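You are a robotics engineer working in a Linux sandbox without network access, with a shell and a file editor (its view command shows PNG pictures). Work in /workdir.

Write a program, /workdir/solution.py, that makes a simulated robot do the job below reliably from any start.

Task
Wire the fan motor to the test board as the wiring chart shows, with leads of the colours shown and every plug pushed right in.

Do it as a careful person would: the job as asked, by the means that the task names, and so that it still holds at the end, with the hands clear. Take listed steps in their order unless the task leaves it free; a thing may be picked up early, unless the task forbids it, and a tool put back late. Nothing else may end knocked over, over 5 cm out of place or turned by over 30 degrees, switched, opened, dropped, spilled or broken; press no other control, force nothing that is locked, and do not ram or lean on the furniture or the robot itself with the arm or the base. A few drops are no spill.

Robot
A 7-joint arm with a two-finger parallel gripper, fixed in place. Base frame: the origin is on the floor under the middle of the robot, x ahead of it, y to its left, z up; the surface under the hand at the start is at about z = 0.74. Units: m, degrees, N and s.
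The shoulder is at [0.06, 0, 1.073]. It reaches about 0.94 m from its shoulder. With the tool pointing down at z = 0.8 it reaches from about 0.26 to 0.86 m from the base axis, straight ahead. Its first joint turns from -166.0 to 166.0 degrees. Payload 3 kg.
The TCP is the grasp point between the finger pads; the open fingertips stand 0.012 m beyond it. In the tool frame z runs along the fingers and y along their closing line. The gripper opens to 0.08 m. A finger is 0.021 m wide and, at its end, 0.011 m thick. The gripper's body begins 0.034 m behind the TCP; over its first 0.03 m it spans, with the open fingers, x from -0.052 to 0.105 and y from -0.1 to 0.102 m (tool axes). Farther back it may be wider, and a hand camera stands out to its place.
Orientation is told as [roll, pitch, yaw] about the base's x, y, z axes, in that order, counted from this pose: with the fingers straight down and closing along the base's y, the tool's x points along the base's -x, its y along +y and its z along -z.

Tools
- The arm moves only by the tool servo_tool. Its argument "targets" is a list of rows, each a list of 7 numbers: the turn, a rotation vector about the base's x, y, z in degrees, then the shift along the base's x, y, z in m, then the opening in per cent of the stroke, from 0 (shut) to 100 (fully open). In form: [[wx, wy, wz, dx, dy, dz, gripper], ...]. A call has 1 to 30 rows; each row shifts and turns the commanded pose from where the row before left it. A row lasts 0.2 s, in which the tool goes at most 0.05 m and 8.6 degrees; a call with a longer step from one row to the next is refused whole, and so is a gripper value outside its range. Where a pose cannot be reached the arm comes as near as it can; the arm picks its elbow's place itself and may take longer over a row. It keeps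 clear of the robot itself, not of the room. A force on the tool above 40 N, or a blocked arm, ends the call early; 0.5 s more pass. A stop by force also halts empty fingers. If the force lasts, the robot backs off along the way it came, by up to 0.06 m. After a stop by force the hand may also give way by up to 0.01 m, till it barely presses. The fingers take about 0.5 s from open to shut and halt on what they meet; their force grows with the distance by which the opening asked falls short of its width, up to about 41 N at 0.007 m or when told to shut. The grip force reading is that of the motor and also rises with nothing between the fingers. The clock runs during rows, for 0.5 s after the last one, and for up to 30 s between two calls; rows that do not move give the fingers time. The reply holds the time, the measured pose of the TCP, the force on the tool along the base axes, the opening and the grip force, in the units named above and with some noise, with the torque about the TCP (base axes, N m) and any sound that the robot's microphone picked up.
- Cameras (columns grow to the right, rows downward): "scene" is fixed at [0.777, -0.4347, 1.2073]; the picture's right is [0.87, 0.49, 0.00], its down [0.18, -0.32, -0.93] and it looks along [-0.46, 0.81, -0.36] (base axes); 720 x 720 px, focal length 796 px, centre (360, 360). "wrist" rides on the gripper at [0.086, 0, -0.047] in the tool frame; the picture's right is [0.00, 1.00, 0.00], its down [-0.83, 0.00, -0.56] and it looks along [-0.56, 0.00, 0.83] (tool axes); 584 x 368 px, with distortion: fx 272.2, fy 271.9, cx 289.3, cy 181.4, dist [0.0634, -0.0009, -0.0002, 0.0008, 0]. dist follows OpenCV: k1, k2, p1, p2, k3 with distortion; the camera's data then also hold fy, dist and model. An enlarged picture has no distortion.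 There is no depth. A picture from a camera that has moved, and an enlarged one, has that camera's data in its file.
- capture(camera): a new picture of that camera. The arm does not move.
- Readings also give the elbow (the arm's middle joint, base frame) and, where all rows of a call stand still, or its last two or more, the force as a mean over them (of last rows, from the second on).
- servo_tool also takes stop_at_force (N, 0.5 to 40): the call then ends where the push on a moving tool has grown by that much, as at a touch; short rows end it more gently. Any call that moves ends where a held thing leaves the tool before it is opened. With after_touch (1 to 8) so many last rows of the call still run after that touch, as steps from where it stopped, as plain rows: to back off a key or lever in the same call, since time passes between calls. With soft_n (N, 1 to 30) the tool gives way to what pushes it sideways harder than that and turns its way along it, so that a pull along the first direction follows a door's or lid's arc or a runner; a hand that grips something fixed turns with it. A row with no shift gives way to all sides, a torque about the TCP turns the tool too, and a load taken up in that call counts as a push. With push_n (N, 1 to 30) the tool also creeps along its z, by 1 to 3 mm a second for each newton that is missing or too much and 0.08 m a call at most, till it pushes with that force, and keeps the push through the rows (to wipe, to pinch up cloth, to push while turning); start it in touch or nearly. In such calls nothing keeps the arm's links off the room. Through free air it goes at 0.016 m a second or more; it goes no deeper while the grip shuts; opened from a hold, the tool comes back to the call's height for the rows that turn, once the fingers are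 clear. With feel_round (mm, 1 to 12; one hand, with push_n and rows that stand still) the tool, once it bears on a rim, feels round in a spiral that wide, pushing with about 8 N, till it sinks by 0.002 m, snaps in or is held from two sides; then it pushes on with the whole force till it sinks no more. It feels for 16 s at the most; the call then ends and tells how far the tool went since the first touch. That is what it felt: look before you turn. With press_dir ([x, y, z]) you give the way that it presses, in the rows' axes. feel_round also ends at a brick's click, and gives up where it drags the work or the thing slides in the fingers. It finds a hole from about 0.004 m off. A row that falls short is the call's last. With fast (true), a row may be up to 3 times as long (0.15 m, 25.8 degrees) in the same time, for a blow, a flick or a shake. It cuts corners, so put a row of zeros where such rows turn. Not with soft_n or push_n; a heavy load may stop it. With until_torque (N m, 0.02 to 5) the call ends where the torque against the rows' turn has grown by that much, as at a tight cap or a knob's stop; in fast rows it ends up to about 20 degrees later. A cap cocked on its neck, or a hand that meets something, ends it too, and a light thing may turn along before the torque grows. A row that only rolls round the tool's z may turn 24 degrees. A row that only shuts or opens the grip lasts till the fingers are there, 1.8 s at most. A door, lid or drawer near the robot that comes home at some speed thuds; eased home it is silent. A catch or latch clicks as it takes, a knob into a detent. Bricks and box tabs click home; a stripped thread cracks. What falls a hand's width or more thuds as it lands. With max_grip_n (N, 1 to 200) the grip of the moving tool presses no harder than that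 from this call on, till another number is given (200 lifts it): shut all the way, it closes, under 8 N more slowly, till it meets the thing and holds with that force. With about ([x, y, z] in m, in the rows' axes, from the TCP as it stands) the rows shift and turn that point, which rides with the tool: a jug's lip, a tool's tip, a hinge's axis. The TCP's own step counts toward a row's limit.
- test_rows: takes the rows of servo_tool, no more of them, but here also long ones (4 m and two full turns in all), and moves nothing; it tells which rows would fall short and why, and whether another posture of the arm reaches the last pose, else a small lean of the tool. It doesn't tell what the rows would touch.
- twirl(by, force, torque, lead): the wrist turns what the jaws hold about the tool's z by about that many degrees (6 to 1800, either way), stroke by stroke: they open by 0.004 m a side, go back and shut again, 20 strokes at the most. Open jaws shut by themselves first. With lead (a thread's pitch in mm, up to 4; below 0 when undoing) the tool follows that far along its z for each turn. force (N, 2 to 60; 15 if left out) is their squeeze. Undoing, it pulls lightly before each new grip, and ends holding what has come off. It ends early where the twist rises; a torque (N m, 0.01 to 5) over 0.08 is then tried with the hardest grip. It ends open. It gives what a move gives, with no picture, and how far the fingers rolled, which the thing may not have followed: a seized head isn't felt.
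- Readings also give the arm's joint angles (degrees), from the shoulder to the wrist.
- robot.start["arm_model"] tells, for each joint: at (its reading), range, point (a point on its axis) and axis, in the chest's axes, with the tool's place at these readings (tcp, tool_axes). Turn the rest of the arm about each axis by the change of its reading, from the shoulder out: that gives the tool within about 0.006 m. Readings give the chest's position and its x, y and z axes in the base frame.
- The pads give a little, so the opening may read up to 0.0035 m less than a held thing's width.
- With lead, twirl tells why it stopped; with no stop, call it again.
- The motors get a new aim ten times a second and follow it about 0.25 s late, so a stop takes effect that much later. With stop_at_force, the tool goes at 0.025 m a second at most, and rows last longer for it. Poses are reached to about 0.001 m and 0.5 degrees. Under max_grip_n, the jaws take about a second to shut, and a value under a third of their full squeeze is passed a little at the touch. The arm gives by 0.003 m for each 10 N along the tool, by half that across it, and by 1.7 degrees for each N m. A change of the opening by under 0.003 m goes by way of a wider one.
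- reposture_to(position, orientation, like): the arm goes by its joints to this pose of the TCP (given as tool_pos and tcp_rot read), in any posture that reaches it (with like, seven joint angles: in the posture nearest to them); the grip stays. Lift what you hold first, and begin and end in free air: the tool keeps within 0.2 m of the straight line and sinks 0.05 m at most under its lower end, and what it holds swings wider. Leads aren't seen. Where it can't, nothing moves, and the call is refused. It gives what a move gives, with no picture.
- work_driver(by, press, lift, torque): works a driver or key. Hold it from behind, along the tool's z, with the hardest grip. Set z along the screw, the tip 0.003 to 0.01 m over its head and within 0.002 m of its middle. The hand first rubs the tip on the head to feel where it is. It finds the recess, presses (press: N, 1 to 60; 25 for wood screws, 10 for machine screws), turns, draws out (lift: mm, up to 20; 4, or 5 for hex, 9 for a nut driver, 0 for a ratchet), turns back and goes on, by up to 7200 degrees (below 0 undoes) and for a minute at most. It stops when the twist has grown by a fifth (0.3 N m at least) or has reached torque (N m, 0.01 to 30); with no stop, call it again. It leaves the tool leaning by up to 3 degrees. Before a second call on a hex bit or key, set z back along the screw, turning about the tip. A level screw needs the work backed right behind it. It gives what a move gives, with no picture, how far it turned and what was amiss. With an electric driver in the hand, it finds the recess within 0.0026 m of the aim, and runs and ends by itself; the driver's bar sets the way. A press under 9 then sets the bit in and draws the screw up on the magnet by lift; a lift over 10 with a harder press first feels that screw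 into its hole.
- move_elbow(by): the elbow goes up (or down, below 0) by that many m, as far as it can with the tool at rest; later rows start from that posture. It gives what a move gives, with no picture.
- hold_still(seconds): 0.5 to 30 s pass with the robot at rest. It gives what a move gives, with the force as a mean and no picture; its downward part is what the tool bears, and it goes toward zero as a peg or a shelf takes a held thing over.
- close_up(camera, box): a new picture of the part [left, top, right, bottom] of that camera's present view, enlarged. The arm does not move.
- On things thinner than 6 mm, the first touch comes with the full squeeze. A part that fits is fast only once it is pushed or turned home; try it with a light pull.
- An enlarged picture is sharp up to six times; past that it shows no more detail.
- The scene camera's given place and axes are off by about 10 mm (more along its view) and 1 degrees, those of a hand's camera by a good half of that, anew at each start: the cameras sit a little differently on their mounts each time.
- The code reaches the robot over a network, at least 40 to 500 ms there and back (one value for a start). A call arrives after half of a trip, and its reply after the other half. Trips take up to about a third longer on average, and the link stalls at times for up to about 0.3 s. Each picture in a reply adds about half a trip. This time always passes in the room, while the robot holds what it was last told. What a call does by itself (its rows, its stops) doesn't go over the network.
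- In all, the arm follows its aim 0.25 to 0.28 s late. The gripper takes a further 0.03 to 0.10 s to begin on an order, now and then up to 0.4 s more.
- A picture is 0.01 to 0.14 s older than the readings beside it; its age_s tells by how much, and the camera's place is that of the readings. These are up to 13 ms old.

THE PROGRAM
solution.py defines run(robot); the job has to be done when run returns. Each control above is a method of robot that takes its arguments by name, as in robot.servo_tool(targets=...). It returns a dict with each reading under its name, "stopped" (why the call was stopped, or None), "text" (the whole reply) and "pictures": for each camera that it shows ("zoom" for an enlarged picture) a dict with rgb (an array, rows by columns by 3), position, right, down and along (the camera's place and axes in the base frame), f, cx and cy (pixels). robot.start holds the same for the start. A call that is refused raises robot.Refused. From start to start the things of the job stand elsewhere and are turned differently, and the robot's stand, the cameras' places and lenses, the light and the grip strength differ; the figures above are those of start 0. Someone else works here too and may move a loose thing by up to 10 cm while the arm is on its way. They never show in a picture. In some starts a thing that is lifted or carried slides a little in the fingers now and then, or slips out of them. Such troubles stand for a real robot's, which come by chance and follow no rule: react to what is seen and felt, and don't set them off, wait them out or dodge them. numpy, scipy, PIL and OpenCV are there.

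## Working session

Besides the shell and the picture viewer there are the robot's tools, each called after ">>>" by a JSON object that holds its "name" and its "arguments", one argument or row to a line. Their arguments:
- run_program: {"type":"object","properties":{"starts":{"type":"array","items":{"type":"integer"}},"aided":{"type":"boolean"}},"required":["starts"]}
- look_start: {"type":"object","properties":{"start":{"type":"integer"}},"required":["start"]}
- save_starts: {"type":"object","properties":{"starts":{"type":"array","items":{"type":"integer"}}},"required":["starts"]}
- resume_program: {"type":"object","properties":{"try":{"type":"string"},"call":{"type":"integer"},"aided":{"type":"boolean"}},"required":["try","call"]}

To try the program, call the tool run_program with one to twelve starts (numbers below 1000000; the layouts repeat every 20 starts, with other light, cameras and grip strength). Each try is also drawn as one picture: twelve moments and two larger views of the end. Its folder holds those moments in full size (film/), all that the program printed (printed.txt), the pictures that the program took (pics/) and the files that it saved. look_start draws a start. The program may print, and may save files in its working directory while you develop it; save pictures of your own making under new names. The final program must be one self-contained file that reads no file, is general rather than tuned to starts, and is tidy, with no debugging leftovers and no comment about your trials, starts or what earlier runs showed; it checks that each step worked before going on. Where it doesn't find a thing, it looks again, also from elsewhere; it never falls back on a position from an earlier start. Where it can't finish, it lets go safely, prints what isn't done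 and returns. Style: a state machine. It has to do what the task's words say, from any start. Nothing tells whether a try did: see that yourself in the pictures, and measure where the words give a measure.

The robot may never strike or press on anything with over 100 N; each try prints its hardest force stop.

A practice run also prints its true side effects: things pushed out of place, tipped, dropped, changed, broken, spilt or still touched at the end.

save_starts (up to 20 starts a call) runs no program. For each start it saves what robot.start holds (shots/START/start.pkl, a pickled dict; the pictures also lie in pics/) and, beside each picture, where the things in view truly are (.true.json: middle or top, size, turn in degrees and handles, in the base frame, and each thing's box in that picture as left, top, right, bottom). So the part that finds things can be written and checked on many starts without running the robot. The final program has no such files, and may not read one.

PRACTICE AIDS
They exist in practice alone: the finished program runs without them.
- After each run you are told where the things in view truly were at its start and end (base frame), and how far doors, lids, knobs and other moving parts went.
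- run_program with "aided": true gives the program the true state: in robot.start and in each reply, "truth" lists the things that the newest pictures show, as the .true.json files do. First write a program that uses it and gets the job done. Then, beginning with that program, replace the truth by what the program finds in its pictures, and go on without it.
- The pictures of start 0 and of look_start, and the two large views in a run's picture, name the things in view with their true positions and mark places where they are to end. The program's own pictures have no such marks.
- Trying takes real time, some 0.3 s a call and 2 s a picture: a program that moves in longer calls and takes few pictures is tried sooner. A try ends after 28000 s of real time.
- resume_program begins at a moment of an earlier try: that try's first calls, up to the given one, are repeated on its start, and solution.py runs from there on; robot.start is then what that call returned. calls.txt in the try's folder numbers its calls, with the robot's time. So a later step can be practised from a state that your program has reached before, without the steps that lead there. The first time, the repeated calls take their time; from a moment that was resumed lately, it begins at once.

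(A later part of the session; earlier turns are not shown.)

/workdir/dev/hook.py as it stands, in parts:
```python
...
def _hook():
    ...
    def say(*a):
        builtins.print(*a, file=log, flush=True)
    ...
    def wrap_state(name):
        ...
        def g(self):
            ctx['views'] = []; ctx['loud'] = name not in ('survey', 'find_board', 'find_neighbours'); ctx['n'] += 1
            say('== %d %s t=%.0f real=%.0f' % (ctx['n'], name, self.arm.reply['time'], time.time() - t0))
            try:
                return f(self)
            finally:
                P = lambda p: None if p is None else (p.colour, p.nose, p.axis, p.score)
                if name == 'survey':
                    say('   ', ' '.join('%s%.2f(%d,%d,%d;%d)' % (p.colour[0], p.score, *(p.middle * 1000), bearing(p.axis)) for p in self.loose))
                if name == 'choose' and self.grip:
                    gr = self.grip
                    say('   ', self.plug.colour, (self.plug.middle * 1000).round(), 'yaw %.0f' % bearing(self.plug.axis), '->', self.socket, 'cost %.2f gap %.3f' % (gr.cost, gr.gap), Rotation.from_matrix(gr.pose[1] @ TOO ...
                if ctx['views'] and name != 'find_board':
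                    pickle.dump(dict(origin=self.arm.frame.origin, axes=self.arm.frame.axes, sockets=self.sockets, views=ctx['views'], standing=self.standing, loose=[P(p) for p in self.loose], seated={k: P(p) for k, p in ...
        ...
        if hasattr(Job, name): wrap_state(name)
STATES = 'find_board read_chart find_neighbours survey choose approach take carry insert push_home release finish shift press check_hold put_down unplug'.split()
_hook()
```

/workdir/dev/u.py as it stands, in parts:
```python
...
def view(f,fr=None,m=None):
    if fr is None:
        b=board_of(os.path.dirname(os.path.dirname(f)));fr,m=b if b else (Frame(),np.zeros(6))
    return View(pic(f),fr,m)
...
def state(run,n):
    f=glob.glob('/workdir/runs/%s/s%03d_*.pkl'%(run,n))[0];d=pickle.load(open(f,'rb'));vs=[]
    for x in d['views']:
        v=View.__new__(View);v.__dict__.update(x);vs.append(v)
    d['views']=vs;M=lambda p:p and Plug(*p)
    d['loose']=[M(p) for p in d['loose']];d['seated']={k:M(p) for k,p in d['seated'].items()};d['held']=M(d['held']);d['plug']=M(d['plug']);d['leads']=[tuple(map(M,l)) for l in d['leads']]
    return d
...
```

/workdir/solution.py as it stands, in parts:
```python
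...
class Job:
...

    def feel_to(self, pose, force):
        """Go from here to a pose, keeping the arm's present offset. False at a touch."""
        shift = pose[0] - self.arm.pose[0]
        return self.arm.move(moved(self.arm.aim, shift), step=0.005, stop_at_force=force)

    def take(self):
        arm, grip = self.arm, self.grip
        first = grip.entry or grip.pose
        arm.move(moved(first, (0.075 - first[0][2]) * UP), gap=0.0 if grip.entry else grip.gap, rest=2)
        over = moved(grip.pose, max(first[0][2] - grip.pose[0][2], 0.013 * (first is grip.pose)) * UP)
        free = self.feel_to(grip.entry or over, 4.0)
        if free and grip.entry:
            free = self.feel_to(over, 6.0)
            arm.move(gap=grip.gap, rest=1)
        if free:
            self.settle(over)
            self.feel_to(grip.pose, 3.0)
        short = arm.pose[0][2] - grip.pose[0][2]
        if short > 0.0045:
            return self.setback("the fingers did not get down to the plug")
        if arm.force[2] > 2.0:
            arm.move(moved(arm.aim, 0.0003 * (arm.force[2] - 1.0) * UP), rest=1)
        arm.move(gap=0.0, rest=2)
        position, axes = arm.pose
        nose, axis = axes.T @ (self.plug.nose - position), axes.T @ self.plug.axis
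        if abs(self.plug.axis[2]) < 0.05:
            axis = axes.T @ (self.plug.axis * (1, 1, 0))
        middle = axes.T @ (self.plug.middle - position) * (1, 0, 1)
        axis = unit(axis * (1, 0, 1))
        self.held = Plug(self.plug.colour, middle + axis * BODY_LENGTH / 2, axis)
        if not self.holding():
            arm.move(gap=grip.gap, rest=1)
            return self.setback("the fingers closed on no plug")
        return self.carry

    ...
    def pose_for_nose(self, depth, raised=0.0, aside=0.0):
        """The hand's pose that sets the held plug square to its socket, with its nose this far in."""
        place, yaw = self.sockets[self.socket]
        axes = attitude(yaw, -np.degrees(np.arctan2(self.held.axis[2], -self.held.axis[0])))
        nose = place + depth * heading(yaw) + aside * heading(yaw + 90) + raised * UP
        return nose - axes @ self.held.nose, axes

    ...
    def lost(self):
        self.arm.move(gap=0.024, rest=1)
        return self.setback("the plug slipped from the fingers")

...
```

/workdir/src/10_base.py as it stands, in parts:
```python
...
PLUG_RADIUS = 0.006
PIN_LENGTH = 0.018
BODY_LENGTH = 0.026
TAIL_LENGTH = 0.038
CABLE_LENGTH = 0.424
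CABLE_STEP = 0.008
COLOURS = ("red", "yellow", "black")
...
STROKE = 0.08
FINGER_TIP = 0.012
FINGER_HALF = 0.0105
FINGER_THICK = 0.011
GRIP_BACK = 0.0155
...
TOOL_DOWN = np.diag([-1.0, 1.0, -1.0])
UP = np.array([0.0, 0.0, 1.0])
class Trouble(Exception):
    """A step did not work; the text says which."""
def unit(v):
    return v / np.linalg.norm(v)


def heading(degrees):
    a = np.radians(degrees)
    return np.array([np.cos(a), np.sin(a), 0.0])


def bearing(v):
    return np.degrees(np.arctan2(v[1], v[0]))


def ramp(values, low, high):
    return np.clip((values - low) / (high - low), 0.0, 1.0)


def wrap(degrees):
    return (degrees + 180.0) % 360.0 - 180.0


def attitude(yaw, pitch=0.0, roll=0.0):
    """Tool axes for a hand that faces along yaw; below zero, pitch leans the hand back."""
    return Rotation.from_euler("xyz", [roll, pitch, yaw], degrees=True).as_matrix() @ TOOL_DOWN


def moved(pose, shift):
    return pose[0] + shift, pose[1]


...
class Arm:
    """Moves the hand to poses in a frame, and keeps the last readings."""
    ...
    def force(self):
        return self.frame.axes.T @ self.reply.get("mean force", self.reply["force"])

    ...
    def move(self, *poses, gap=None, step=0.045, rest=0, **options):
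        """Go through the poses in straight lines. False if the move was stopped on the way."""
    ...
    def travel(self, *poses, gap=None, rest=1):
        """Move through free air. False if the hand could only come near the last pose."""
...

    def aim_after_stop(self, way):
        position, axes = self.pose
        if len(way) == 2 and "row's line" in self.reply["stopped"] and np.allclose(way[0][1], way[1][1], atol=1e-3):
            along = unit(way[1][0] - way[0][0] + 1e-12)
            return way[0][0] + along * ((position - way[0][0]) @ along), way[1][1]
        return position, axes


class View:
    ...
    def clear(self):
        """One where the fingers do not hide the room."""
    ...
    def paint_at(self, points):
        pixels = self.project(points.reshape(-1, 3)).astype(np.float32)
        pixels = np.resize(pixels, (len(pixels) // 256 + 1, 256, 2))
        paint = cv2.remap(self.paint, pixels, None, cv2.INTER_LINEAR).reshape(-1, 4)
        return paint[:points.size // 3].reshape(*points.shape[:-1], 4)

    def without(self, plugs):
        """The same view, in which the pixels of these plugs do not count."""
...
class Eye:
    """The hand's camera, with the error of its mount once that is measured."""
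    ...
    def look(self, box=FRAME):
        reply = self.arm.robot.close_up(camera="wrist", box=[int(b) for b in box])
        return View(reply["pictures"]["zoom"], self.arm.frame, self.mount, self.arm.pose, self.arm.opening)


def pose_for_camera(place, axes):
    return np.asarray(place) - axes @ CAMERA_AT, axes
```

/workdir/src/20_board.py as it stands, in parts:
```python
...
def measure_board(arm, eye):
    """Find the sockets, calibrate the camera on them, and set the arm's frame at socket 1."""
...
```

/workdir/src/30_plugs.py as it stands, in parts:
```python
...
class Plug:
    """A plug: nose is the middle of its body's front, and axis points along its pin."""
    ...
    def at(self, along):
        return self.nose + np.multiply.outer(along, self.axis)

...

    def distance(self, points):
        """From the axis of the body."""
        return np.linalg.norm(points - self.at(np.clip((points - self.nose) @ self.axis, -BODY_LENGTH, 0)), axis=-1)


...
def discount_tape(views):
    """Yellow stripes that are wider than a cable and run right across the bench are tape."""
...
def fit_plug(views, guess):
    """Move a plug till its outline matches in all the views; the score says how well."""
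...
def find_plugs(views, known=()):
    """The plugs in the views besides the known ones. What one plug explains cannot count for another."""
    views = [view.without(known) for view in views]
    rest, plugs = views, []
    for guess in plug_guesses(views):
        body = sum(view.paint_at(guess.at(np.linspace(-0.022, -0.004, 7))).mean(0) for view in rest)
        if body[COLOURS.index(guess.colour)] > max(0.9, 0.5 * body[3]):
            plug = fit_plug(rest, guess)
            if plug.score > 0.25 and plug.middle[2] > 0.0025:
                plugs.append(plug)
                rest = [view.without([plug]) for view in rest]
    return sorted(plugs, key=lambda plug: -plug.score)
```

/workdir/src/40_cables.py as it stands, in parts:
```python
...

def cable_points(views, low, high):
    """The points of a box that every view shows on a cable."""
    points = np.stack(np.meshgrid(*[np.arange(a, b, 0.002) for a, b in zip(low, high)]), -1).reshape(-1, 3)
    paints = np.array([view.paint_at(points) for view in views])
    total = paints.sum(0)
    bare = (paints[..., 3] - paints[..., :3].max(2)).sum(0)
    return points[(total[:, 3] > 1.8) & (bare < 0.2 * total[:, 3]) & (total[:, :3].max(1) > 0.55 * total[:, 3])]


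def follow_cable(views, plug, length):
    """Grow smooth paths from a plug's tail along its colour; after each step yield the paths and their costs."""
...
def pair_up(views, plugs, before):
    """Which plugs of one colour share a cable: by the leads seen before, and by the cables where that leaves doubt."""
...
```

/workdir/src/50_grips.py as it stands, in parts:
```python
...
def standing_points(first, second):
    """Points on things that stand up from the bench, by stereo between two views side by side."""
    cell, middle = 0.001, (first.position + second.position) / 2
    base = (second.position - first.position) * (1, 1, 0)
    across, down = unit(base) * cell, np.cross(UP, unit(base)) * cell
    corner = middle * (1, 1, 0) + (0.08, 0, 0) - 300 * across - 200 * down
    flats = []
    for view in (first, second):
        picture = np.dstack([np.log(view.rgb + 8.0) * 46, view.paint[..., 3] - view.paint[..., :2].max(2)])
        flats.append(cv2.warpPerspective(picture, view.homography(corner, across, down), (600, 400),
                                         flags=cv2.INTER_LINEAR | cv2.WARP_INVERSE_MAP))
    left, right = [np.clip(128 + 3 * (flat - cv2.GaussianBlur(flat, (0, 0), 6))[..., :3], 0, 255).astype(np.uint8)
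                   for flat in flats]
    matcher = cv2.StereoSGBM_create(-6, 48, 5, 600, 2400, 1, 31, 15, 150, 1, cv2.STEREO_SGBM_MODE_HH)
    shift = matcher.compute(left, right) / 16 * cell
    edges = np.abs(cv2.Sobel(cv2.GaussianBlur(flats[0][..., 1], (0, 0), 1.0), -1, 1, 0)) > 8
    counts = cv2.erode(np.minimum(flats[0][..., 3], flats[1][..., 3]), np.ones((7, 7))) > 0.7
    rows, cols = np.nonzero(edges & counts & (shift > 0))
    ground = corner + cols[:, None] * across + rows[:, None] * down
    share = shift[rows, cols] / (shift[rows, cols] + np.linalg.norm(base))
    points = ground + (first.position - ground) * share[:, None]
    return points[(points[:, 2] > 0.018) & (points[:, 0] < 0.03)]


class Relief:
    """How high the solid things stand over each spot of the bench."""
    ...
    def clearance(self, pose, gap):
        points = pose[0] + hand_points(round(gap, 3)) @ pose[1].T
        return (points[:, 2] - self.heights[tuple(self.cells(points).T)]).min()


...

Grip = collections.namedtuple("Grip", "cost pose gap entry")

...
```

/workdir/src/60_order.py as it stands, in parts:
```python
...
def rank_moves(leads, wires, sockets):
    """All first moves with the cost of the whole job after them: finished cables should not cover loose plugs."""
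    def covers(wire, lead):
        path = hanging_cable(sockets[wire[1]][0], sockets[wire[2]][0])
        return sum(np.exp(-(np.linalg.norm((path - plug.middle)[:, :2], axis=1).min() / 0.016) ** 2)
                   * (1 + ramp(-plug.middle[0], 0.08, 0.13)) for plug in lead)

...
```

```bash
cd /workdir; cp -r src dev/src_009; python3 - <<'E'
import re
p='src/10_base.py';s=open(p).read()
s=s.replace("CABLE_LENGTH = 0.424\n","CABLE_RADIUS = 0.002\nCABLE_LENGTH = 0.424\n")
s=s.replace('''    def aim_after_stop(self, way):''','''    def feel_to(self, pose, force):
        """Shift to a pose, allowing for the arm's present lag. False at a touch."""
        return self.move(moved(self.aim, pose[0] - self.pose[0]), step=0.005, stop_at_force=force)

    def feel_round(self, direction):
        """Press along a direction and feel round for a hole."""
        self.reply = self.robot.servo_tool(targets=[[0.0] * 7] * 3, push_n=12, feel_round=7,
                                           press_dir=(self.frame.axes @ direction).tolist())
        self.heard += str(self.reply.get("heard", ""))
        self.aim = self.pose

    def aim_after_stop(self, way):''')
open(p,'w').write(s)

p='src/50_grips.py';s=open(p).read()
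s=s.replace("    return points[(points[:, 2] > 0.018) & (points[:, 0] < 0.03)]","    beside = (points[:, 1] > 0.035) | (points[:, 1] < -0.56)\n    return points[beside & (points[:, 2] > 0.018) & (points[:, 0] < 0.03)]")
s=s[:s.index('Grip = collections')]+'''Hold = collections.namedtuple("Hold", "purpose cost point direction radius")
Grip = collections.namedtuple("Grip", "cost hold pose gap entry")


def holds(plug, views):
    """Where to take a lead: by the plug to plug it in or to turn it round, or by the cable to draw it clear."""
    yield Hold("plug in", 0.0, plug.at(-GRIP_BACK), plug.axis, PLUG_RADIUS)
    yield Hold("plug in", 0.7, plug.at(-GRIP_BACK - 0.005), plug.axis, PLUG_RADIUS)
    if plug.axis[0] < 0:
        yield Hold("turn round", 2.5, plug.middle, -plug.axis, PLUG_RADIUS)
    *_, (paths, costs) = follow_cable(views, plug, 10 * CABLE_STEP)
    path = paths[costs.argmin()]
    for k in (3, 5, 7, 9):
        direction = unit((path[k - 1] - path[k + 1]) * (1, 1, 0))
        yield Hold("draw clear", 3.0 + 0.05 * k, path[k], direction * np.sign(direction[0]), CABLE_RADIUS)


def pose_over(point, axes, tip_height):
    """The pose whose fingers pass the point and end at this height."""
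    height = tip_height - FINGER_TIP * axes[2, 2] + FINGER_HALF * abs(axes[2, 0])
    return point + axes[:, 2] * (height - point[2]) / axes[2, 2], axes


def way_in(over, cables, relief):
    """The nearest pose at the height of this one where the shut fingers can come down between the cables."""
    position, axes = over
    level = np.column_stack([np.cross(axes[:, 1], UP), axes[:, 1]])
    tips = position + FINGER_TIP * axes[:, 2]
    overhead = (cables[cables[:, 2] > tips[2]] - tips) @ level
    steps = np.array(list(itertools.product(np.arange(-0.036, 0.037, 0.003), repeat=2)))
    room = (np.abs(overhead[:, None] - steps) - (FINGER_HALF, FINGER_THICK)).max(2).min(0, initial=1.0)
    costs = 25 * np.linalg.norm(steps * (1.0, 1.3), axis=1) + 4 * ramp(-room, -0.005, 0.001) ** 2
    for k in np.argsort(costs)[:60]:
        way = [moved(over, share * level @ steps[k]) for share in (1.0, 0.5)]
        if all(relief.clearance(pose, 0.0) > 0.0 for pose in way):
            return way[0], costs[k]
    return over, np.inf


def plan_grip(hold, relief, cables):
    """The best way for the fingers to get to a hold, or None."""
    point, best = hold.point, None
    off_line = np.cross(cables - point, hold.direction)
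    cables = cables[np.linalg.norm(off_line * (0.6, 0.6, 1.0), axis=1) > 0.0045]
    rise = np.degrees(np.arcsin(hold.direction[2]))
    for turn, lean in itertools.product((0, 8, -8, 16, -16, 24, -24), (6, 11, 16)):
        yaw = wrap(bearing(hold.direction) + turn)
        axes = attitude(yaw, -lean - rise)
        cost = hold.cost + (turn / 18) ** 2 + ((lean - 6) / 12) ** 2 + (yaw / 75) ** 4 + (rise / 25) ** 2
        if abs(yaw) > 110 or (best and cost > best.cost):
            continue
        ahead, aside, above = ((cables - point) @ np.column_stack([heading(yaw), heading(yaw + 90), UP])).T
        between = np.abs(ahead + above.clip(0) * np.tan(np.radians(lean))) < FINGER_HALF + 0.003
        over = pose_over(point, axes, point[2] + hold.radius + 0.003)
        entry, detour = way_in(over, cables, relief)
        for margin in (0.006, 0.004, 0.0025):
            gap = 2 * (hold.radius + margin) + 0.024 * abs(np.sin(np.radians(turn)))
            pressed = (gap / 2 + FINGER_THICK + 0.002 + 0.25 * above.clip(0) - np.abs(aside)).clip(0) * between
            low = ((pressed > 0) & (above < 0.003)).sum() > 3 and hold.radius == PLUG_RADIUS
            pinched = between & (np.abs(aside) < gap / 2) & (above > 0.009 - 2 * hold.radius) & (above < 0.011)
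            bent = pressed * (above > 0.02) / (0.012 + (-TAIL_LENGTH - cables[:, 0]).clip(0))
            total = (cost + detour + 150 * (0.006 - margin) + low * (lean / 10) ** 2
                     + 2.5 * ramp(pinched.sum(), 3, 25) + bent.max(initial=0.0))
            lowest = 0.0042 if low else hold.radius / 6
            pose = pose_over(point, axes, max(point[2] + hold.radius - 0.011, lowest))
            if total < (best.cost if best else np.inf) and relief.clearance(pose, gap + 0.002) >= 0.0:
                best = Grip(total, hold, pose, gap, entry)
    return best


def free_place(pose, clutter, relief):
    """Where on the bench, near a pose of the hand, a plug can best be laid down."""
    def crowding(position):
        apart = (clutter - position)[:, :2] @ pose[1][:2, :2] / (0.035, 0.022)
        crowd = np.log1p(np.exp(-(apart ** 2).sum(1)).sum())
        return crowd + 15 * np.linalg.norm((position - pose[0])[:2]) + 10 * (relief.clearance((position, pose[1]), 0.03) < 0)

    rows = np.clip(pose[0][1] + np.arange(-0.09, 0.091, 0.015), -0.52, -0.01)
    return min((np.array([x, y, pose[0][2]]) for x in (-0.11, -0.135, -0.16) for y in rows), key=crowding), pose[1]


'''
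open(p,'w').write(s)

p='src/60_order.py';s=open(p).read()
s=s.replace('''        return sum(np.exp(-(np.linalg.norm((path - plug.middle)[:, :2], axis=1).min() / 0.016) ** 2)
                   * (1 + ramp(-plug.middle[0], 0.08, 0.13)) for plug in lead)''','''        total = 0.0
        for plug in lead:
            apart = np.linalg.norm((path - plug.middle)[:, :2], axis=1).min()
            total += np.exp(-(apart / 0.016) ** 2) * (1 + ramp(-plug.middle[0], 0.08, 0.13))
            total += np.exp(-(apart / 0.030) ** 2) * 1.5 * ramp(plug.middle[0], -0.08, -0.055)
        return total''')
open(p,'w').write(s)

p='src/30_plugs.py';s=open(p).read()
s=s.replace('''    def distance(self, points):
        """From the axis of the body."""
        return np.linalg.norm(points - self.at(np.clip((points - self.nose) @ self.axis, -BODY_LENGTH, 0)), axis=-1)
''','''    def shown(self, views, first, last):
        """How much of a stretch of the plug shows its colour in the views."""
        paint = sum(view.paint_at(self.at(np.linspace(first, last, 12))).sum(0) for view in views)
        return paint[COLOURS.index(self.colour)] / max(paint[3], 1.0)

    def levelled(self):
        """The same plug, set flat on the bench if it is as good as flat."""
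        if self.middle[2] > PLUG_RADIUS + 0.0015 or abs(self.axis[2]) > 0.1:
            return self
        axis = heading(bearing(self.axis))
        middle = self.middle * (1, 1, 0) + PLUG_RADIUS * UP
        return Plug(self.colour, middle + axis * BODY_LENGTH / 2, axis, self.score)
''')
s=s.replace("                plugs.append(plug)\n","                plugs.append(plug.levelled())\n")
open(p,'w').write(s)
E
cat > src/70_job.py <<'E'
# ---------------------------------------------------------------- the job

class Job:
    """A state machine: each state is a method that returns the next one, or raises Trouble."""

    MOST_SETBACKS = 25

    def __init__(self, robot):
        self.arm = Arm(robot)
        self.eye = Eye(self.arm)
        self.sockets, self.wires, self.standing, self.views = {}, [], np.zeros((0, 3)), []
        self.leads, self.seated, self.loose, self.tried = [], {}, [], []
        self.plug = self.socket = self.grip = self.held = None
        self.fallback, self.setbacks = self.find_board, 0

    def run(self):
        state = self.find_board
        while state:
            try:
                state = state()
            except (Trouble, self.arm.robot.Refused) as trouble:
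                print(f"Setback: {trouble}.")
                self.setbacks += 1
                state = self.recover if self.setbacks <= self.MOST_SETBACKS + 1 else self.report

    # ---- getting to know the place

    def find_board(self):
        self.sockets = measure_board(self.arm, self.eye)
        return self.read_chart

    def read_chart(self):
        self.fallback = self.read_chart
        for y in (-0.2, -0.3):
            self.look_from(-0.24, y, 0.36, -50)
        self.wires = [("red", 1, 5), ("red", 2, 3), ("red", 4, 7), ("red", 6, 12), ("yellow", 9, 14),
                      ("yellow", 10, 13), ("black", 8, 11)]
        return self.find_neighbours

    def find_neighbours(self):
        self.fallback = self.survey
        for y in (0.01, -0.60):
            pair = [self.look_from(-0.21, y + aside, 0.26, 12) for aside in (0.0, 0.05)]
            self.standing = np.vstack([self.standing, standing_points(*pair)])
        return self.survey

    def survey(self):
        """See that the seated plugs are still in, find the loose ones, and tell which belong together."""
        self.views = []
        for sweep in range(2):
            self.views += self.look_along_bench(self.setbacks + sweep)
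            for socket, plug in list(self.seated.items()):
                if plug.shown(self.views, -0.044, -0.028) < 0.4:
                    print(f"The plug has come out of socket {socket}.")
                    del self.seated[socket]
            found = find_plugs(self.views, self.seated.values())
            wanted = collections.Counter(wire[0] for wire in self.wires for n in wire[1:] if n not in self.seated)
            if not wanted - collections.Counter(plug.colour for plug in found if plug.score > 0.45):
                break
        self.loose = []
        for colour, count in wanted.items():
            loose = [plug for plug in found if plug.colour == colour][:count]
            if len(loose) == count:
                before = [lead for lead in self.leads
                          if lead[0].colour == colour and not set(lead) <= set(self.seated.values())]
                seated = [plug for lead in before for plug in lead if plug in self.seated.values()]
                self.leads = [lead for lead in self.leads if lead not in before]
                self.leads += pair_up(self.views, loose + seated, before)
                self.loose += loose
        return self.choose if wanted else self.withdraw

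    # ---- one plug

    def choose(self):
        """Pick the next plug, its socket and the grip. A lead that is begun comes first."""
        partners = {a: b for wire in self.wires for a, b in (wire[1:], wire[:0:-1])}
        moves = [(0.0, other, partners[socket]) for socket, seated in self.seated.items() for lead in self.leads
                 for plug, other in (lead, lead[::-1]) if plug is seated and other in self.loose]
        leads = [lead for lead in self.leads if set(lead) <= set(self.loose)]
        wires = [wire for wire in self.wires if not set(wire[1:]) & set(self.seated)]
        moves += [(10.0 + cost, plug, socket) for cost, plug, socket in rank_moves(leads, wires, self.sockets)]
        views = [view.without([*self.loose, *self.seated.values()]) for view in self.views]

        @functools.cache
        def grip_for(plug):
            relief, best = self.relief(plug), Grip(np.inf, *[None] * 4)
            for hold in holds(plug, self.views):
                hold = hold._replace(cost=hold.cost + 1.6 * self.tries_at(hold))
                if hold.cost < best.cost:
                    grip = plan_grip(hold, relief, cable_points(views, hold.point, 0.056))
                    best = grip if grip and grip.cost < best.cost else best
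            return best

        least = np.inf
        for cost, plug, socket in moves:
            if cost < least and cost + grip_for(plug).cost < least:
                least, self.plug, self.socket, self.grip = cost + grip_for(plug).cost, plug, socket, grip_for(plug)
        if least == np.inf:
            raise Trouble("no plug that is still wanted was seen within reach")
        return self.approach

    def approach(self):
        """Stand over the plug and see that it is still there."""
        hold, entry = self.grip.hold, self.grip.entry
        self.tried.append(hold.point)
        if not self.arm.travel(moved(entry, max(0.105 - entry[0][2], 0.04) * UP), gap=STROKE, rest=2):
            if np.linalg.norm((self.arm.pose[0] - entry[0])[:2]) > 0.012:
                raise Trouble("the hand did not get over the plug")
        if self.plug.shown([self.eye.look()], -BODY_LENGTH, 0.0) < 0.7 and self.tries_at(hold) == 1:
            raise Trouble("the plug is no longer where it was")
        return self.reach

    def reach(self):
        """Come down between the cables with the fingers shut, open them over the hold, and go down round it."""
        arm, grip = self.arm, self.grip
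        arm.move(moved(grip.entry, max(0.078 - grip.entry[0][2], 0.015) * UP), gap=0.0, rest=2)
        arm.feel_to(grip.entry, 6.0)
        if arm.pose[0][2] > grip.entry[0][2] + 0.005:
            raise Trouble("the fingers did not get down between the cables")
        over = moved(grip.pose, (grip.entry[0][2] - grip.pose[0][2]) * UP)
        if np.linalg.norm((over[0] - arm.pose[0])[:2]) > 0.003:
            arm.feel_to(over, 8.0)
        arm.move(gap=grip.gap, rest=1)
        for _ in range(2):
            error = (over[0] - arm.pose[0]) * (1, 1, 0)
            if np.linalg.norm(error) > 0.0012:
                arm.move(moved(arm.aim, 0.7 * error.clip(-0.005, 0.005)), rest=1)
        arm.feel_to(grip.pose, 3.0)
        if arm.pose[0][2] > pose_over(grip.hold.point, grip.pose[1], max(grip.hold.point[2] - 0.0005, 0.004))[0][2]:
            raise Trouble("the fingers did not get down round the lead")
        return self.take

    def take(self):
        """Close the fingers, and note how the plug lies in them."""
        arm = self.arm
        if arm.force[2] > 2.0:
            arm.move(moved(arm.aim, 0.0003 * (arm.force[2] - 1.0) * UP), rest=1)
        arm.move(gap=0.0, rest=2)
        if self.grip.hold.purpose == "draw clear":
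            return self.draw_clear
        if not self.holding():
            arm.move(gap=self.grip.gap, rest=1)
            raise Trouble("the fingers closed on no plug")
        position, axes = arm.pose
        middle, axis = (self.plug.middle - position) @ axes * (1, 0, 1), unit(self.plug.axis @ axes * (1, 0, 1))
        self.held = Plug(self.plug.colour, middle + axis * BODY_LENGTH / 2, axis)
        return self.carry if self.grip.hold.purpose == "plug in" else self.put_down

    def draw_clear(self):
        """Draw a lead by its cable away from the board and from the things at the sides."""
        arm, (x, y, _) = self.arm, self.plug.middle
        shift = 0.05 if x < -0.18 else -0.05, np.clip(np.clip(y, -0.52, -0.01) - y, -0.04, 0.04), 0.0
        lifted = moved(arm.aim, 0.004 * UP)
        arm.move(lifted, moved(lifted, shift), step=0.005, stop_at_force=6.0)
        arm.move(gap=self.grip.gap, rest=1)
        return self.survey

    def carry(self):
        arm = self.arm
        over = self.pose_for_nose(-PIN_LENGTH - 0.013, 0.028)
        for pose in (moved(arm.aim, (over[0][2] - arm.aim[0][2]) * UP), over):
            arrived = arm.move(pose, step=0.015, stop_at_force=7.0)
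            self.check_hold()
            if not arrived:
                raise Trouble("the lead caught on something")
        return self.insert

    def insert(self):
        """Set the pin before its socket and push it in gently. If it meets the rim, feel for the hole."""
        arm = self.arm
        for depth in (-0.013, -0.006):
            arm.move(self.pose_for_nose(depth - PIN_LENGTH), step=0.005, stop_at_force=7.0)
            self.check_hold()
        self.eye.look((172, 218, 412, 368))
        arm.heard = ""
        arm.feel_to(self.pose_for_nose(0.003), 7.0)
        self.check_hold()
        print("depth", self.depth())
        if self.depth() < -0.011:
            arm.feel_round(self.inward())
            print("depth", self.depth(), "F")
        return self.push_home

    def push_home(self):
        """Push till the plug snaps home. Failing that, feel round once more, then take it farther back."""
        arm = self.arm
        for remedy in (self.feel_again, self.grip_farther_back, None):
            self.check_hold()
            arm.move(arm.pose, rest=1)
            arm.move(moved(arm.aim, 0.02 * self.inward()), step=0.002, stop_at_force=21.0)
            print("depth", self.depth(), arm.heard)
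            if "snap" in arm.heard:
                return self.release
            if remedy:
                remedy()
        raise Trouble(f"the plug did not go home in socket {self.socket}")

    def feel_again(self):
        self.arm.move(self.arm.pose, rest=1)
        self.arm.feel_round(self.inward())

    def grip_farther_back(self):
        if self.depth() > -0.011:
            self.arm.move(self.arm.pose, rest=1)
            self.arm.move(gap=0.02, rest=1)
            self.arm.move(moved(self.arm.aim, -0.006 * self.inward()), rest=1)
            self.arm.move(gap=0.0, rest=2)

    def release(self):
        arm = self.arm
        seated = Plug(self.plug.colour, self.sockets[self.socket][0], self.inward())
        self.seated[self.socket], self.held = seated, None
        self.leads = [tuple(seated if plug is self.plug else plug for plug in lead) for lead in self.leads]
        arm.move(arm.pose, step=0.003, rest=2)
        arm.move(gap=0.022, rest=1)
        arm.move(moved(arm.aim, (-0.004, 0, 0.0)), moved(arm.aim, (-0.012, 0, 0.05)))
        return self.survey

    # ---- mending and ending

    def recover(self):
        if self.held and self.arm.opening > 0.0008:
            return self.put_down
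        self.held = None
        return self.fallback if self.setbacks <= self.MOST_SETBACKS else self.withdraw

    def put_down(self):
        """Lay the held plug on a free part of the bench, pointing at the board as far as the wrist allows."""
        arm = self.arm
        if arm.pose[0][0] > -0.045:
            arm.move(moved(arm.pose, (-0.047 - arm.pose[0][0], 0, 0)), step=0.005, stop_at_force=25.0)
        position, axes = arm.pose
        yaw = np.clip(bearing(-axes[:, 0]) - bearing(axes @ self.held.axis), -85, 85)
        axes = attitude(yaw, np.degrees(np.arcsin(axes[2, 0])))
        clutter = cable_points(self.views, np.array([-0.135, position[1], 0.0]), 0.11)
        place = free_place(pose_over(position * (1, 1, 0), axes, 0.002), clutter, self.relief(self.plug))
        height = max(position[2], 0.07)
        for pose in (moved(arm.aim, (height - position[2]) * UP), moved(place, (height - place[0][2]) * UP), place):
            arm.move(pose, step=0.01, stop_at_force=4.0 if pose is place else 7.0)
        arm.move(gap=0.024, rest=1)
        self.held = None
        return self.recover

    def withdraw(self):
        self.rise(0.22)
        return self.report

    def report(self):
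        if not self.wires:
            print("Not done: no lead is plugged in, since the board or the chart could not be made out.")
        for colour, *ends in self.wires:
            if not set(ends) <= set(self.seated):
                print(f"Not done: the {colour} lead from socket {ends[0]} to socket {ends[1]}.")

    # ---- small steps and measures

    def rise(self, height):
        if self.arm.aim[0][2] < height:
            self.arm.travel(moved(self.arm.aim, (height - self.arm.aim[0][2]) * UP), rest=0)

    def look_from(self, x, y, height, pitch):
        self.rise(0.11)
        self.arm.travel(pose_for_camera((x, y, height), attitude(0, pitch)), gap=STROKE, rest=2)
        return self.eye.look()

    def look_along_bench(self, variant):
        """Views from a zigzag of places over the leads; the next variant takes the opposite corners."""
        stations = [((-0.16, y, 0.26, 14), (-0.28, y, 0.27, 19))[(k + variant) % 2]
                    for k, y in enumerate(np.linspace(-0.60, 0.06, 7))]
        views = [self.look_from(*station) for station in stations[::1 if self.arm.pose[0][1] < -0.27 else -1]]
        discount_tape(views)
        return views

    def relief(self, besides):
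        return Relief(self.sockets, self.standing, self.seated.values(), set(self.loose) - {besides})

    def tries_at(self, hold):
        return sum(np.linalg.norm(point - hold.point) < 0.008 for point in self.tried)

    def holding(self):
        return 0.009 < self.arm.opening < 0.0128

    def check_hold(self):
        if not self.holding():
            raise Trouble("the plug slipped from the fingers")

    def inward(self):
        return heading(self.sockets[self.socket][1])

    def pose_for_nose(self, depth, raised=0.0):
        """The hand's pose that sets the held plug square to its socket, with its nose this far in."""
        place, yaw = self.sockets[self.socket]
        axes = attitude(yaw, -np.degrees(np.arctan2(self.held.axis[2], -self.held.axis[0])))
        return place + depth * self.inward() + raised * UP - axes @ self.held.nose, axes

    def depth(self):
        position, axes = self.arm.pose
        return (position + axes @ self.held.nose - self.sockets[self.socket][0]) @ self.inward()


def run(robot):
    Job(robot).run()
E
python3 - <<'E'
p='/workdir/src/40_cables.py';s=open(p).read()
s=s.replace('''def cable_points(views, low, high):
    """The points of a box that every view shows on a cable."""
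''','''def cable_points(views, place, reach):
    """The points round a place, and before the board, that every view shows on a cable."""
    low = place * (1, 1, 0) + (-reach, -reach, 0.002)
    high = np.minimum(place + (reach, reach, 0.06), (-0.004, np.inf, np.inf))
''')
open(p,'w').write(s)
p='/workdir/dev/hook.py';s=open(p).read()
s=s.replace("gr.entry and ((gr.entry[0] - gr.pose[0]) * 1000).round())","((gr.entry[0] - gr.pose[0]) * 1000).round(), gr.hold.purpose, gr.hold.cost)").replace("if name == 'choose' and self.grip:","if name == 'choose' and self.grip and self.grip.pose:")
s=s.replace("STATES = 'find_board read_chart find_neighbours survey choose approach take carry insert push_home release finish shift press check_hold put_down unplug'.split()","STATES = 'find_board read_chart find_neighbours survey choose approach reach take draw_clear carry insert push_home release put_down withdraw inspect press'.split()")
s=s.replace("'find_board', 'find_neighbours')","'find_board', 'find_neighbours', 'read_chart')")
s=s.replace("                if name == 'choose'","""                if name == 'withdraw':
                    out = []
                    for k, p in sorted(self.seated.items()):
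                        f2 = fit_plug([v.without([q for q in self.seated.values() if q is not p]) for v in self.views], p)
                        out.append('%d%s%.1f(%.1f)' % (k, p.colour[0], f2.score, (f2.nose - p.nose)[0] * 1000))
                    say('!! END', len(self.seated), ' '.join(out))
                if name == 'choose'""")
open(p,'w').write(s)
E
cat > dev/sm.py <<'E'
import sys,re
brief='-b' in sys.argv
for r in [a for a in sys.argv[1:] if a!='-b']:
    L=open(r+'/log.txt').read().split('\n');out='';rows=[]
    for i,l in enumerate(L):
        if l.startswith('== ') and ' choose' in l and i+1<len(L):
            if out:rows.append(out)
            out=l.split()[1]+' '+re.sub(r'\s+',' ',L[i+1]).replace('[ ','[').replace('. ',' ').replace('.]',']').replace(' plug in 0.0','').replace('-0 ','0 ')[:130]
        elif l.startswith('!! depth'):out+=' d%.1f%s%s'%(1000*float(l.split()[2]),'S' if 'snap' in l else '','F' if l.endswith('F') else '')
        elif l.startswith('!! END'):rows.append(out);out=l[3:]
        elif l.startswith('!! #'):out+=' '+l[4:]
        elif l.startswith('!!'):out+=' | '+l[3:70]
    rows.append(out)
    t=[l for l in L if l.startswith('== ')][-1]
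    print('#####',r,t,len(rows))
    for o in rows:
        if not brief or '|' in o or 'F' in o or 'END' in o or 'draw' in o or 'turn r' in o or o.count(' d-')+o.count(' d0')>2:print(o)
E
dev/r <<'E'
from u import *
import time
class J(Job):
    def __init__(s,d):
        s.__dict__.update(d);s.tried=[];s.standing=d['standing'][(d['standing'][:,1]>.035)|(d['standing'][:,1]<-.56)]
for r,n in (('009_start0',3),('009_start0',27),('009_start0',79),('009_start10',51),('009_start3',107),('009_start15',99),('009_start15',107),('009_start10',95)):
    j=J(state(r,n));t=time.time();j.choose();g=j.grip
    print(r,n,'%.1fs'%(time.time()-t),j.plug.colour,(j.plug.middle*1000).round(),round(bearing(j.plug.axis)),j.socket,'%.2f'%g.cost,g.hold.purpose,g.hold.cost,Rotation.from_matrix(g.pose[1]@TOOL_DOWN).as_euler('xyz',degrees=True).round(),(g.pose[0]*1000).round(1),'%.3f'%g.gap,((g.entry[0]-g.pose[0])*1000).round())
E
```

```text
Traceback (most recent call last):
  File "<stdin>", line 7, in <module>
  File "/workdir/src/70_job.py", line 99, in choose
    raise Trouble("no plug that is still wanted was seen within reach")
sol.Trouble: no plug that is still wanted was seen within reach
```

```bash
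cd /workdir; python3 - <<'E'
p='dev/u.py';s=open(p).read()
s=s.replace("M=lambda p:p and Plug(*p)","memo={};M=lambda p:p and memo.setdefault((p[0],tuple(p[1])),Plug(*p))")
open(p,'w').write(s)
E
cat > dev/ch.py <<'E'
from u import *
import time
class J(Job):
    def __init__(s,d):
        s.__dict__.update(d);s.tried=[];s.standing=d['standing'][(d['standing'][:,1]>.035)|(d['standing'][:,1]<-.56)]
def show(r,n):
    j=J(state(r,n));t=time.time();j.choose();g=j.grip
    print(r,n,'%.1fs'%(time.time()-t),j.plug.colour,(j.plug.middle*1000).round(),round(bearing(j.plug.axis)),j.socket,'%.2f'%g.cost,g.hold.purpose,g.hold.cost,Rotation.from_matrix(g.pose[1]@TOOL_DOWN).as_euler('xyz',degrees=True).round(),(g.pose[0]*1000).round(1),'%.3f'%g.gap,((g.entry[0]-g.pose[0])*1000).round())
    return j
E
dev/r <<'E'
from ch import *
for r,n in (('009_start0',3),('009_start0',27),('009_start0',79),('009_start10',51),('009_start3',107),('009_start15',99),('009_start15',107),('009_start10',95)):show(r,n)
E
```

```text
009_start0 3 1.8s yellow [-132. -445.    7.] -8 13 0.00 plug in 0.0 [ 0. -7. -8.] [-135.8 -444.6   15.1] 0.024 [-2.  0. 14.]
009_start0 27 0.7s black [-121. -228.    5.] 38 8 0.65 plug in 0.0 [ 0. -5. 38.] [-124.2 -230.2   17.1] 0.024 [-5. -4. 10.]
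009_start0 79 4.4s red [ -43. -511.    6.] -34 6 4.52 draw clear 3.35 [  0.  -6. -30.] [-104.4 -470.5   13.4] 0.016 [ -1. -24.   7.]
009_start10 51 0.8s black [ -67. -288.    6.] -12 11 0.00 plug in 0.0 [  0.  -6. -12.] [ -69.8 -287.    14. ] 0.024 [-1.  0. 14.]
009_start3 107 2.4s red [-56. -51.   7.] 10 5 2.14 plug in 0.0 [ -0. -12.  10.] [-60.4 -51.4  15.5] 0.024 [-9. 32. 14.]
009_start15 99 5.8s red [-100.  -28.    6.] 14 5 2.08 plug in 0.7 [-0. -7. 14.] [-108.   -29.9   14.2] 0.024 [-16. -19.  14.]
009_start15 107 1.8s red [-109.   12.    6.] 18 1 3.26 draw clear 3.25 [ 0. -6. 26.] [-162.7   -8.7   13.4] 0.016 [-1. -0.  9.]
009_start10 95 3.1s yellow [ -88. -119.    6.] -10 9 1.18 plug in 0.0 [  0.  -7. -10.] [ -91.3 -118.5   14.1] 0.024 [-1. 19. 14.]
```

```bash
cd /workdir; python3 - <<'E'
p='src/50_grips.py';s=open(p).read()
a=s.index('def way_in');b=s.index('def plan_grip')
s=s[:a]+'''def stiffness(cables):
    """How hard it is to bend cables aside at these points: hardest right behind a seated plug."""
    return (cables[:, 2] > 0.026) / (0.012 + (-TAIL_LENGTH - cables[:, 0]).clip(0))


def way_in(over, cables, relief):
    """The best pose at the height of this one for the shut fingers to come down between the cables."""
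    position, axes = over
    level = np.column_stack([np.cross(axes[:, 1], UP), axes[:, 1]])
    tips = position + FINGER_TIP * axes[:, 2]
    cables = cables[cables[:, 2] > tips[2]]
    spots = ((cables - tips) @ level)[:, None]
    steps = np.array(list(itertools.product(np.arange(-0.036, 0.037, 0.003), repeat=2)))
    room = (np.abs(spots - steps) - (FINGER_HALF, FINGER_THICK)).max(2).min(0, initial=1.0)
    crossed = (np.abs(spots - steps / 2) < np.abs(steps) / 2 + (FINGER_HALF, 0.0)).all(2)
    costs = 25 * np.linalg.norm(steps * (1.0, 1.3), axis=1) + 4 * ramp(-room, -0.005, 0.001) ** 2
    costs += 3 * (crossed * np.abs(spots[..., 1]) * stiffness(cables)[:, None]).max(0, initial=0.0)
    for k in np.argsort(costs)[:60]:
        way = [moved(over, share * level @ steps[k]) for share in (1.0, 0.5)]
        if all(relief.clearance(pose, 0.0) > 0.0 for pose in way):
            return way[0], costs[k]
    return over, np.inf


'''+s[b:]
s=s.replace('''            bent = pressed * (above > 0.02) / (0.012 + (-TAIL_LENGTH - cables[:, 0]).clip(0))
''','').replace("bent.max(initial=0.0))","(pressed * stiffness(cables)).max(initial=0.0))")
open(p,'w').write(s)
E
dev/r <<'E'
from ch import *
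for r,n in (('009_start0',79),('009_start3',107),('009_start15',99),('009_start15',107),('009_start10',95),('009_start3',83),('009_start15',83)):show(r,n)
E
cat src/*.py dev/hook.py > solution.py
```

```text
009_start0 79 9.1s red [ -43. -511.    6.] -34 6 4.71 draw clear 3.25 [ -0.  -6. -26.] [ -90.6 -478.7   13.4] 0.019 [ -4. -18.  10.]
009_start3 107 4.5s red [-56. -51.   7.] 10 5 2.56 plug in 0.0 [ -0. -12.  10.] [-60.4 -51.4  15.5] 0.024 [ 4. -5. 14.]
009_start15 99 8.0s red [-100.  -28.    6.] 14 5 2.34 plug in 0.0 [  0. -12.  30.] [-103.9  -29.5   14.9] 0.031 [29. 16. 14.]
009_start15 107 2.9s red [-109.   12.    6.] 18 1 3.26 draw clear 3.25 [ 0. -6. 26.] [-162.7   -8.7   13.4] 0.016 [-1. -0.  9.]
009_start10 95 3.6s yellow [ -88. -119.    6.] -10 9 1.26 plug in 0.0 [  0.  -7. -10.] [ -91.3 -118.5   14.1] 0.024 [-1. 19. 14.]
009_start3 83 1.1s yellow [-111. -132.    5.] 0 9 0.92 plug in 0.0 [ 0. -6. -0.] [-114.4 -131.9   14. ] 0.024 [-13.   9.  13.]
009_start15 83 1.5s yellow [-124. -135.    6.] -1 9 1.08 plug in 0.0 [-0. -6. -1.] [-127.8 -134.5   14.1] 0.024 [-19.  12.  14.]
```

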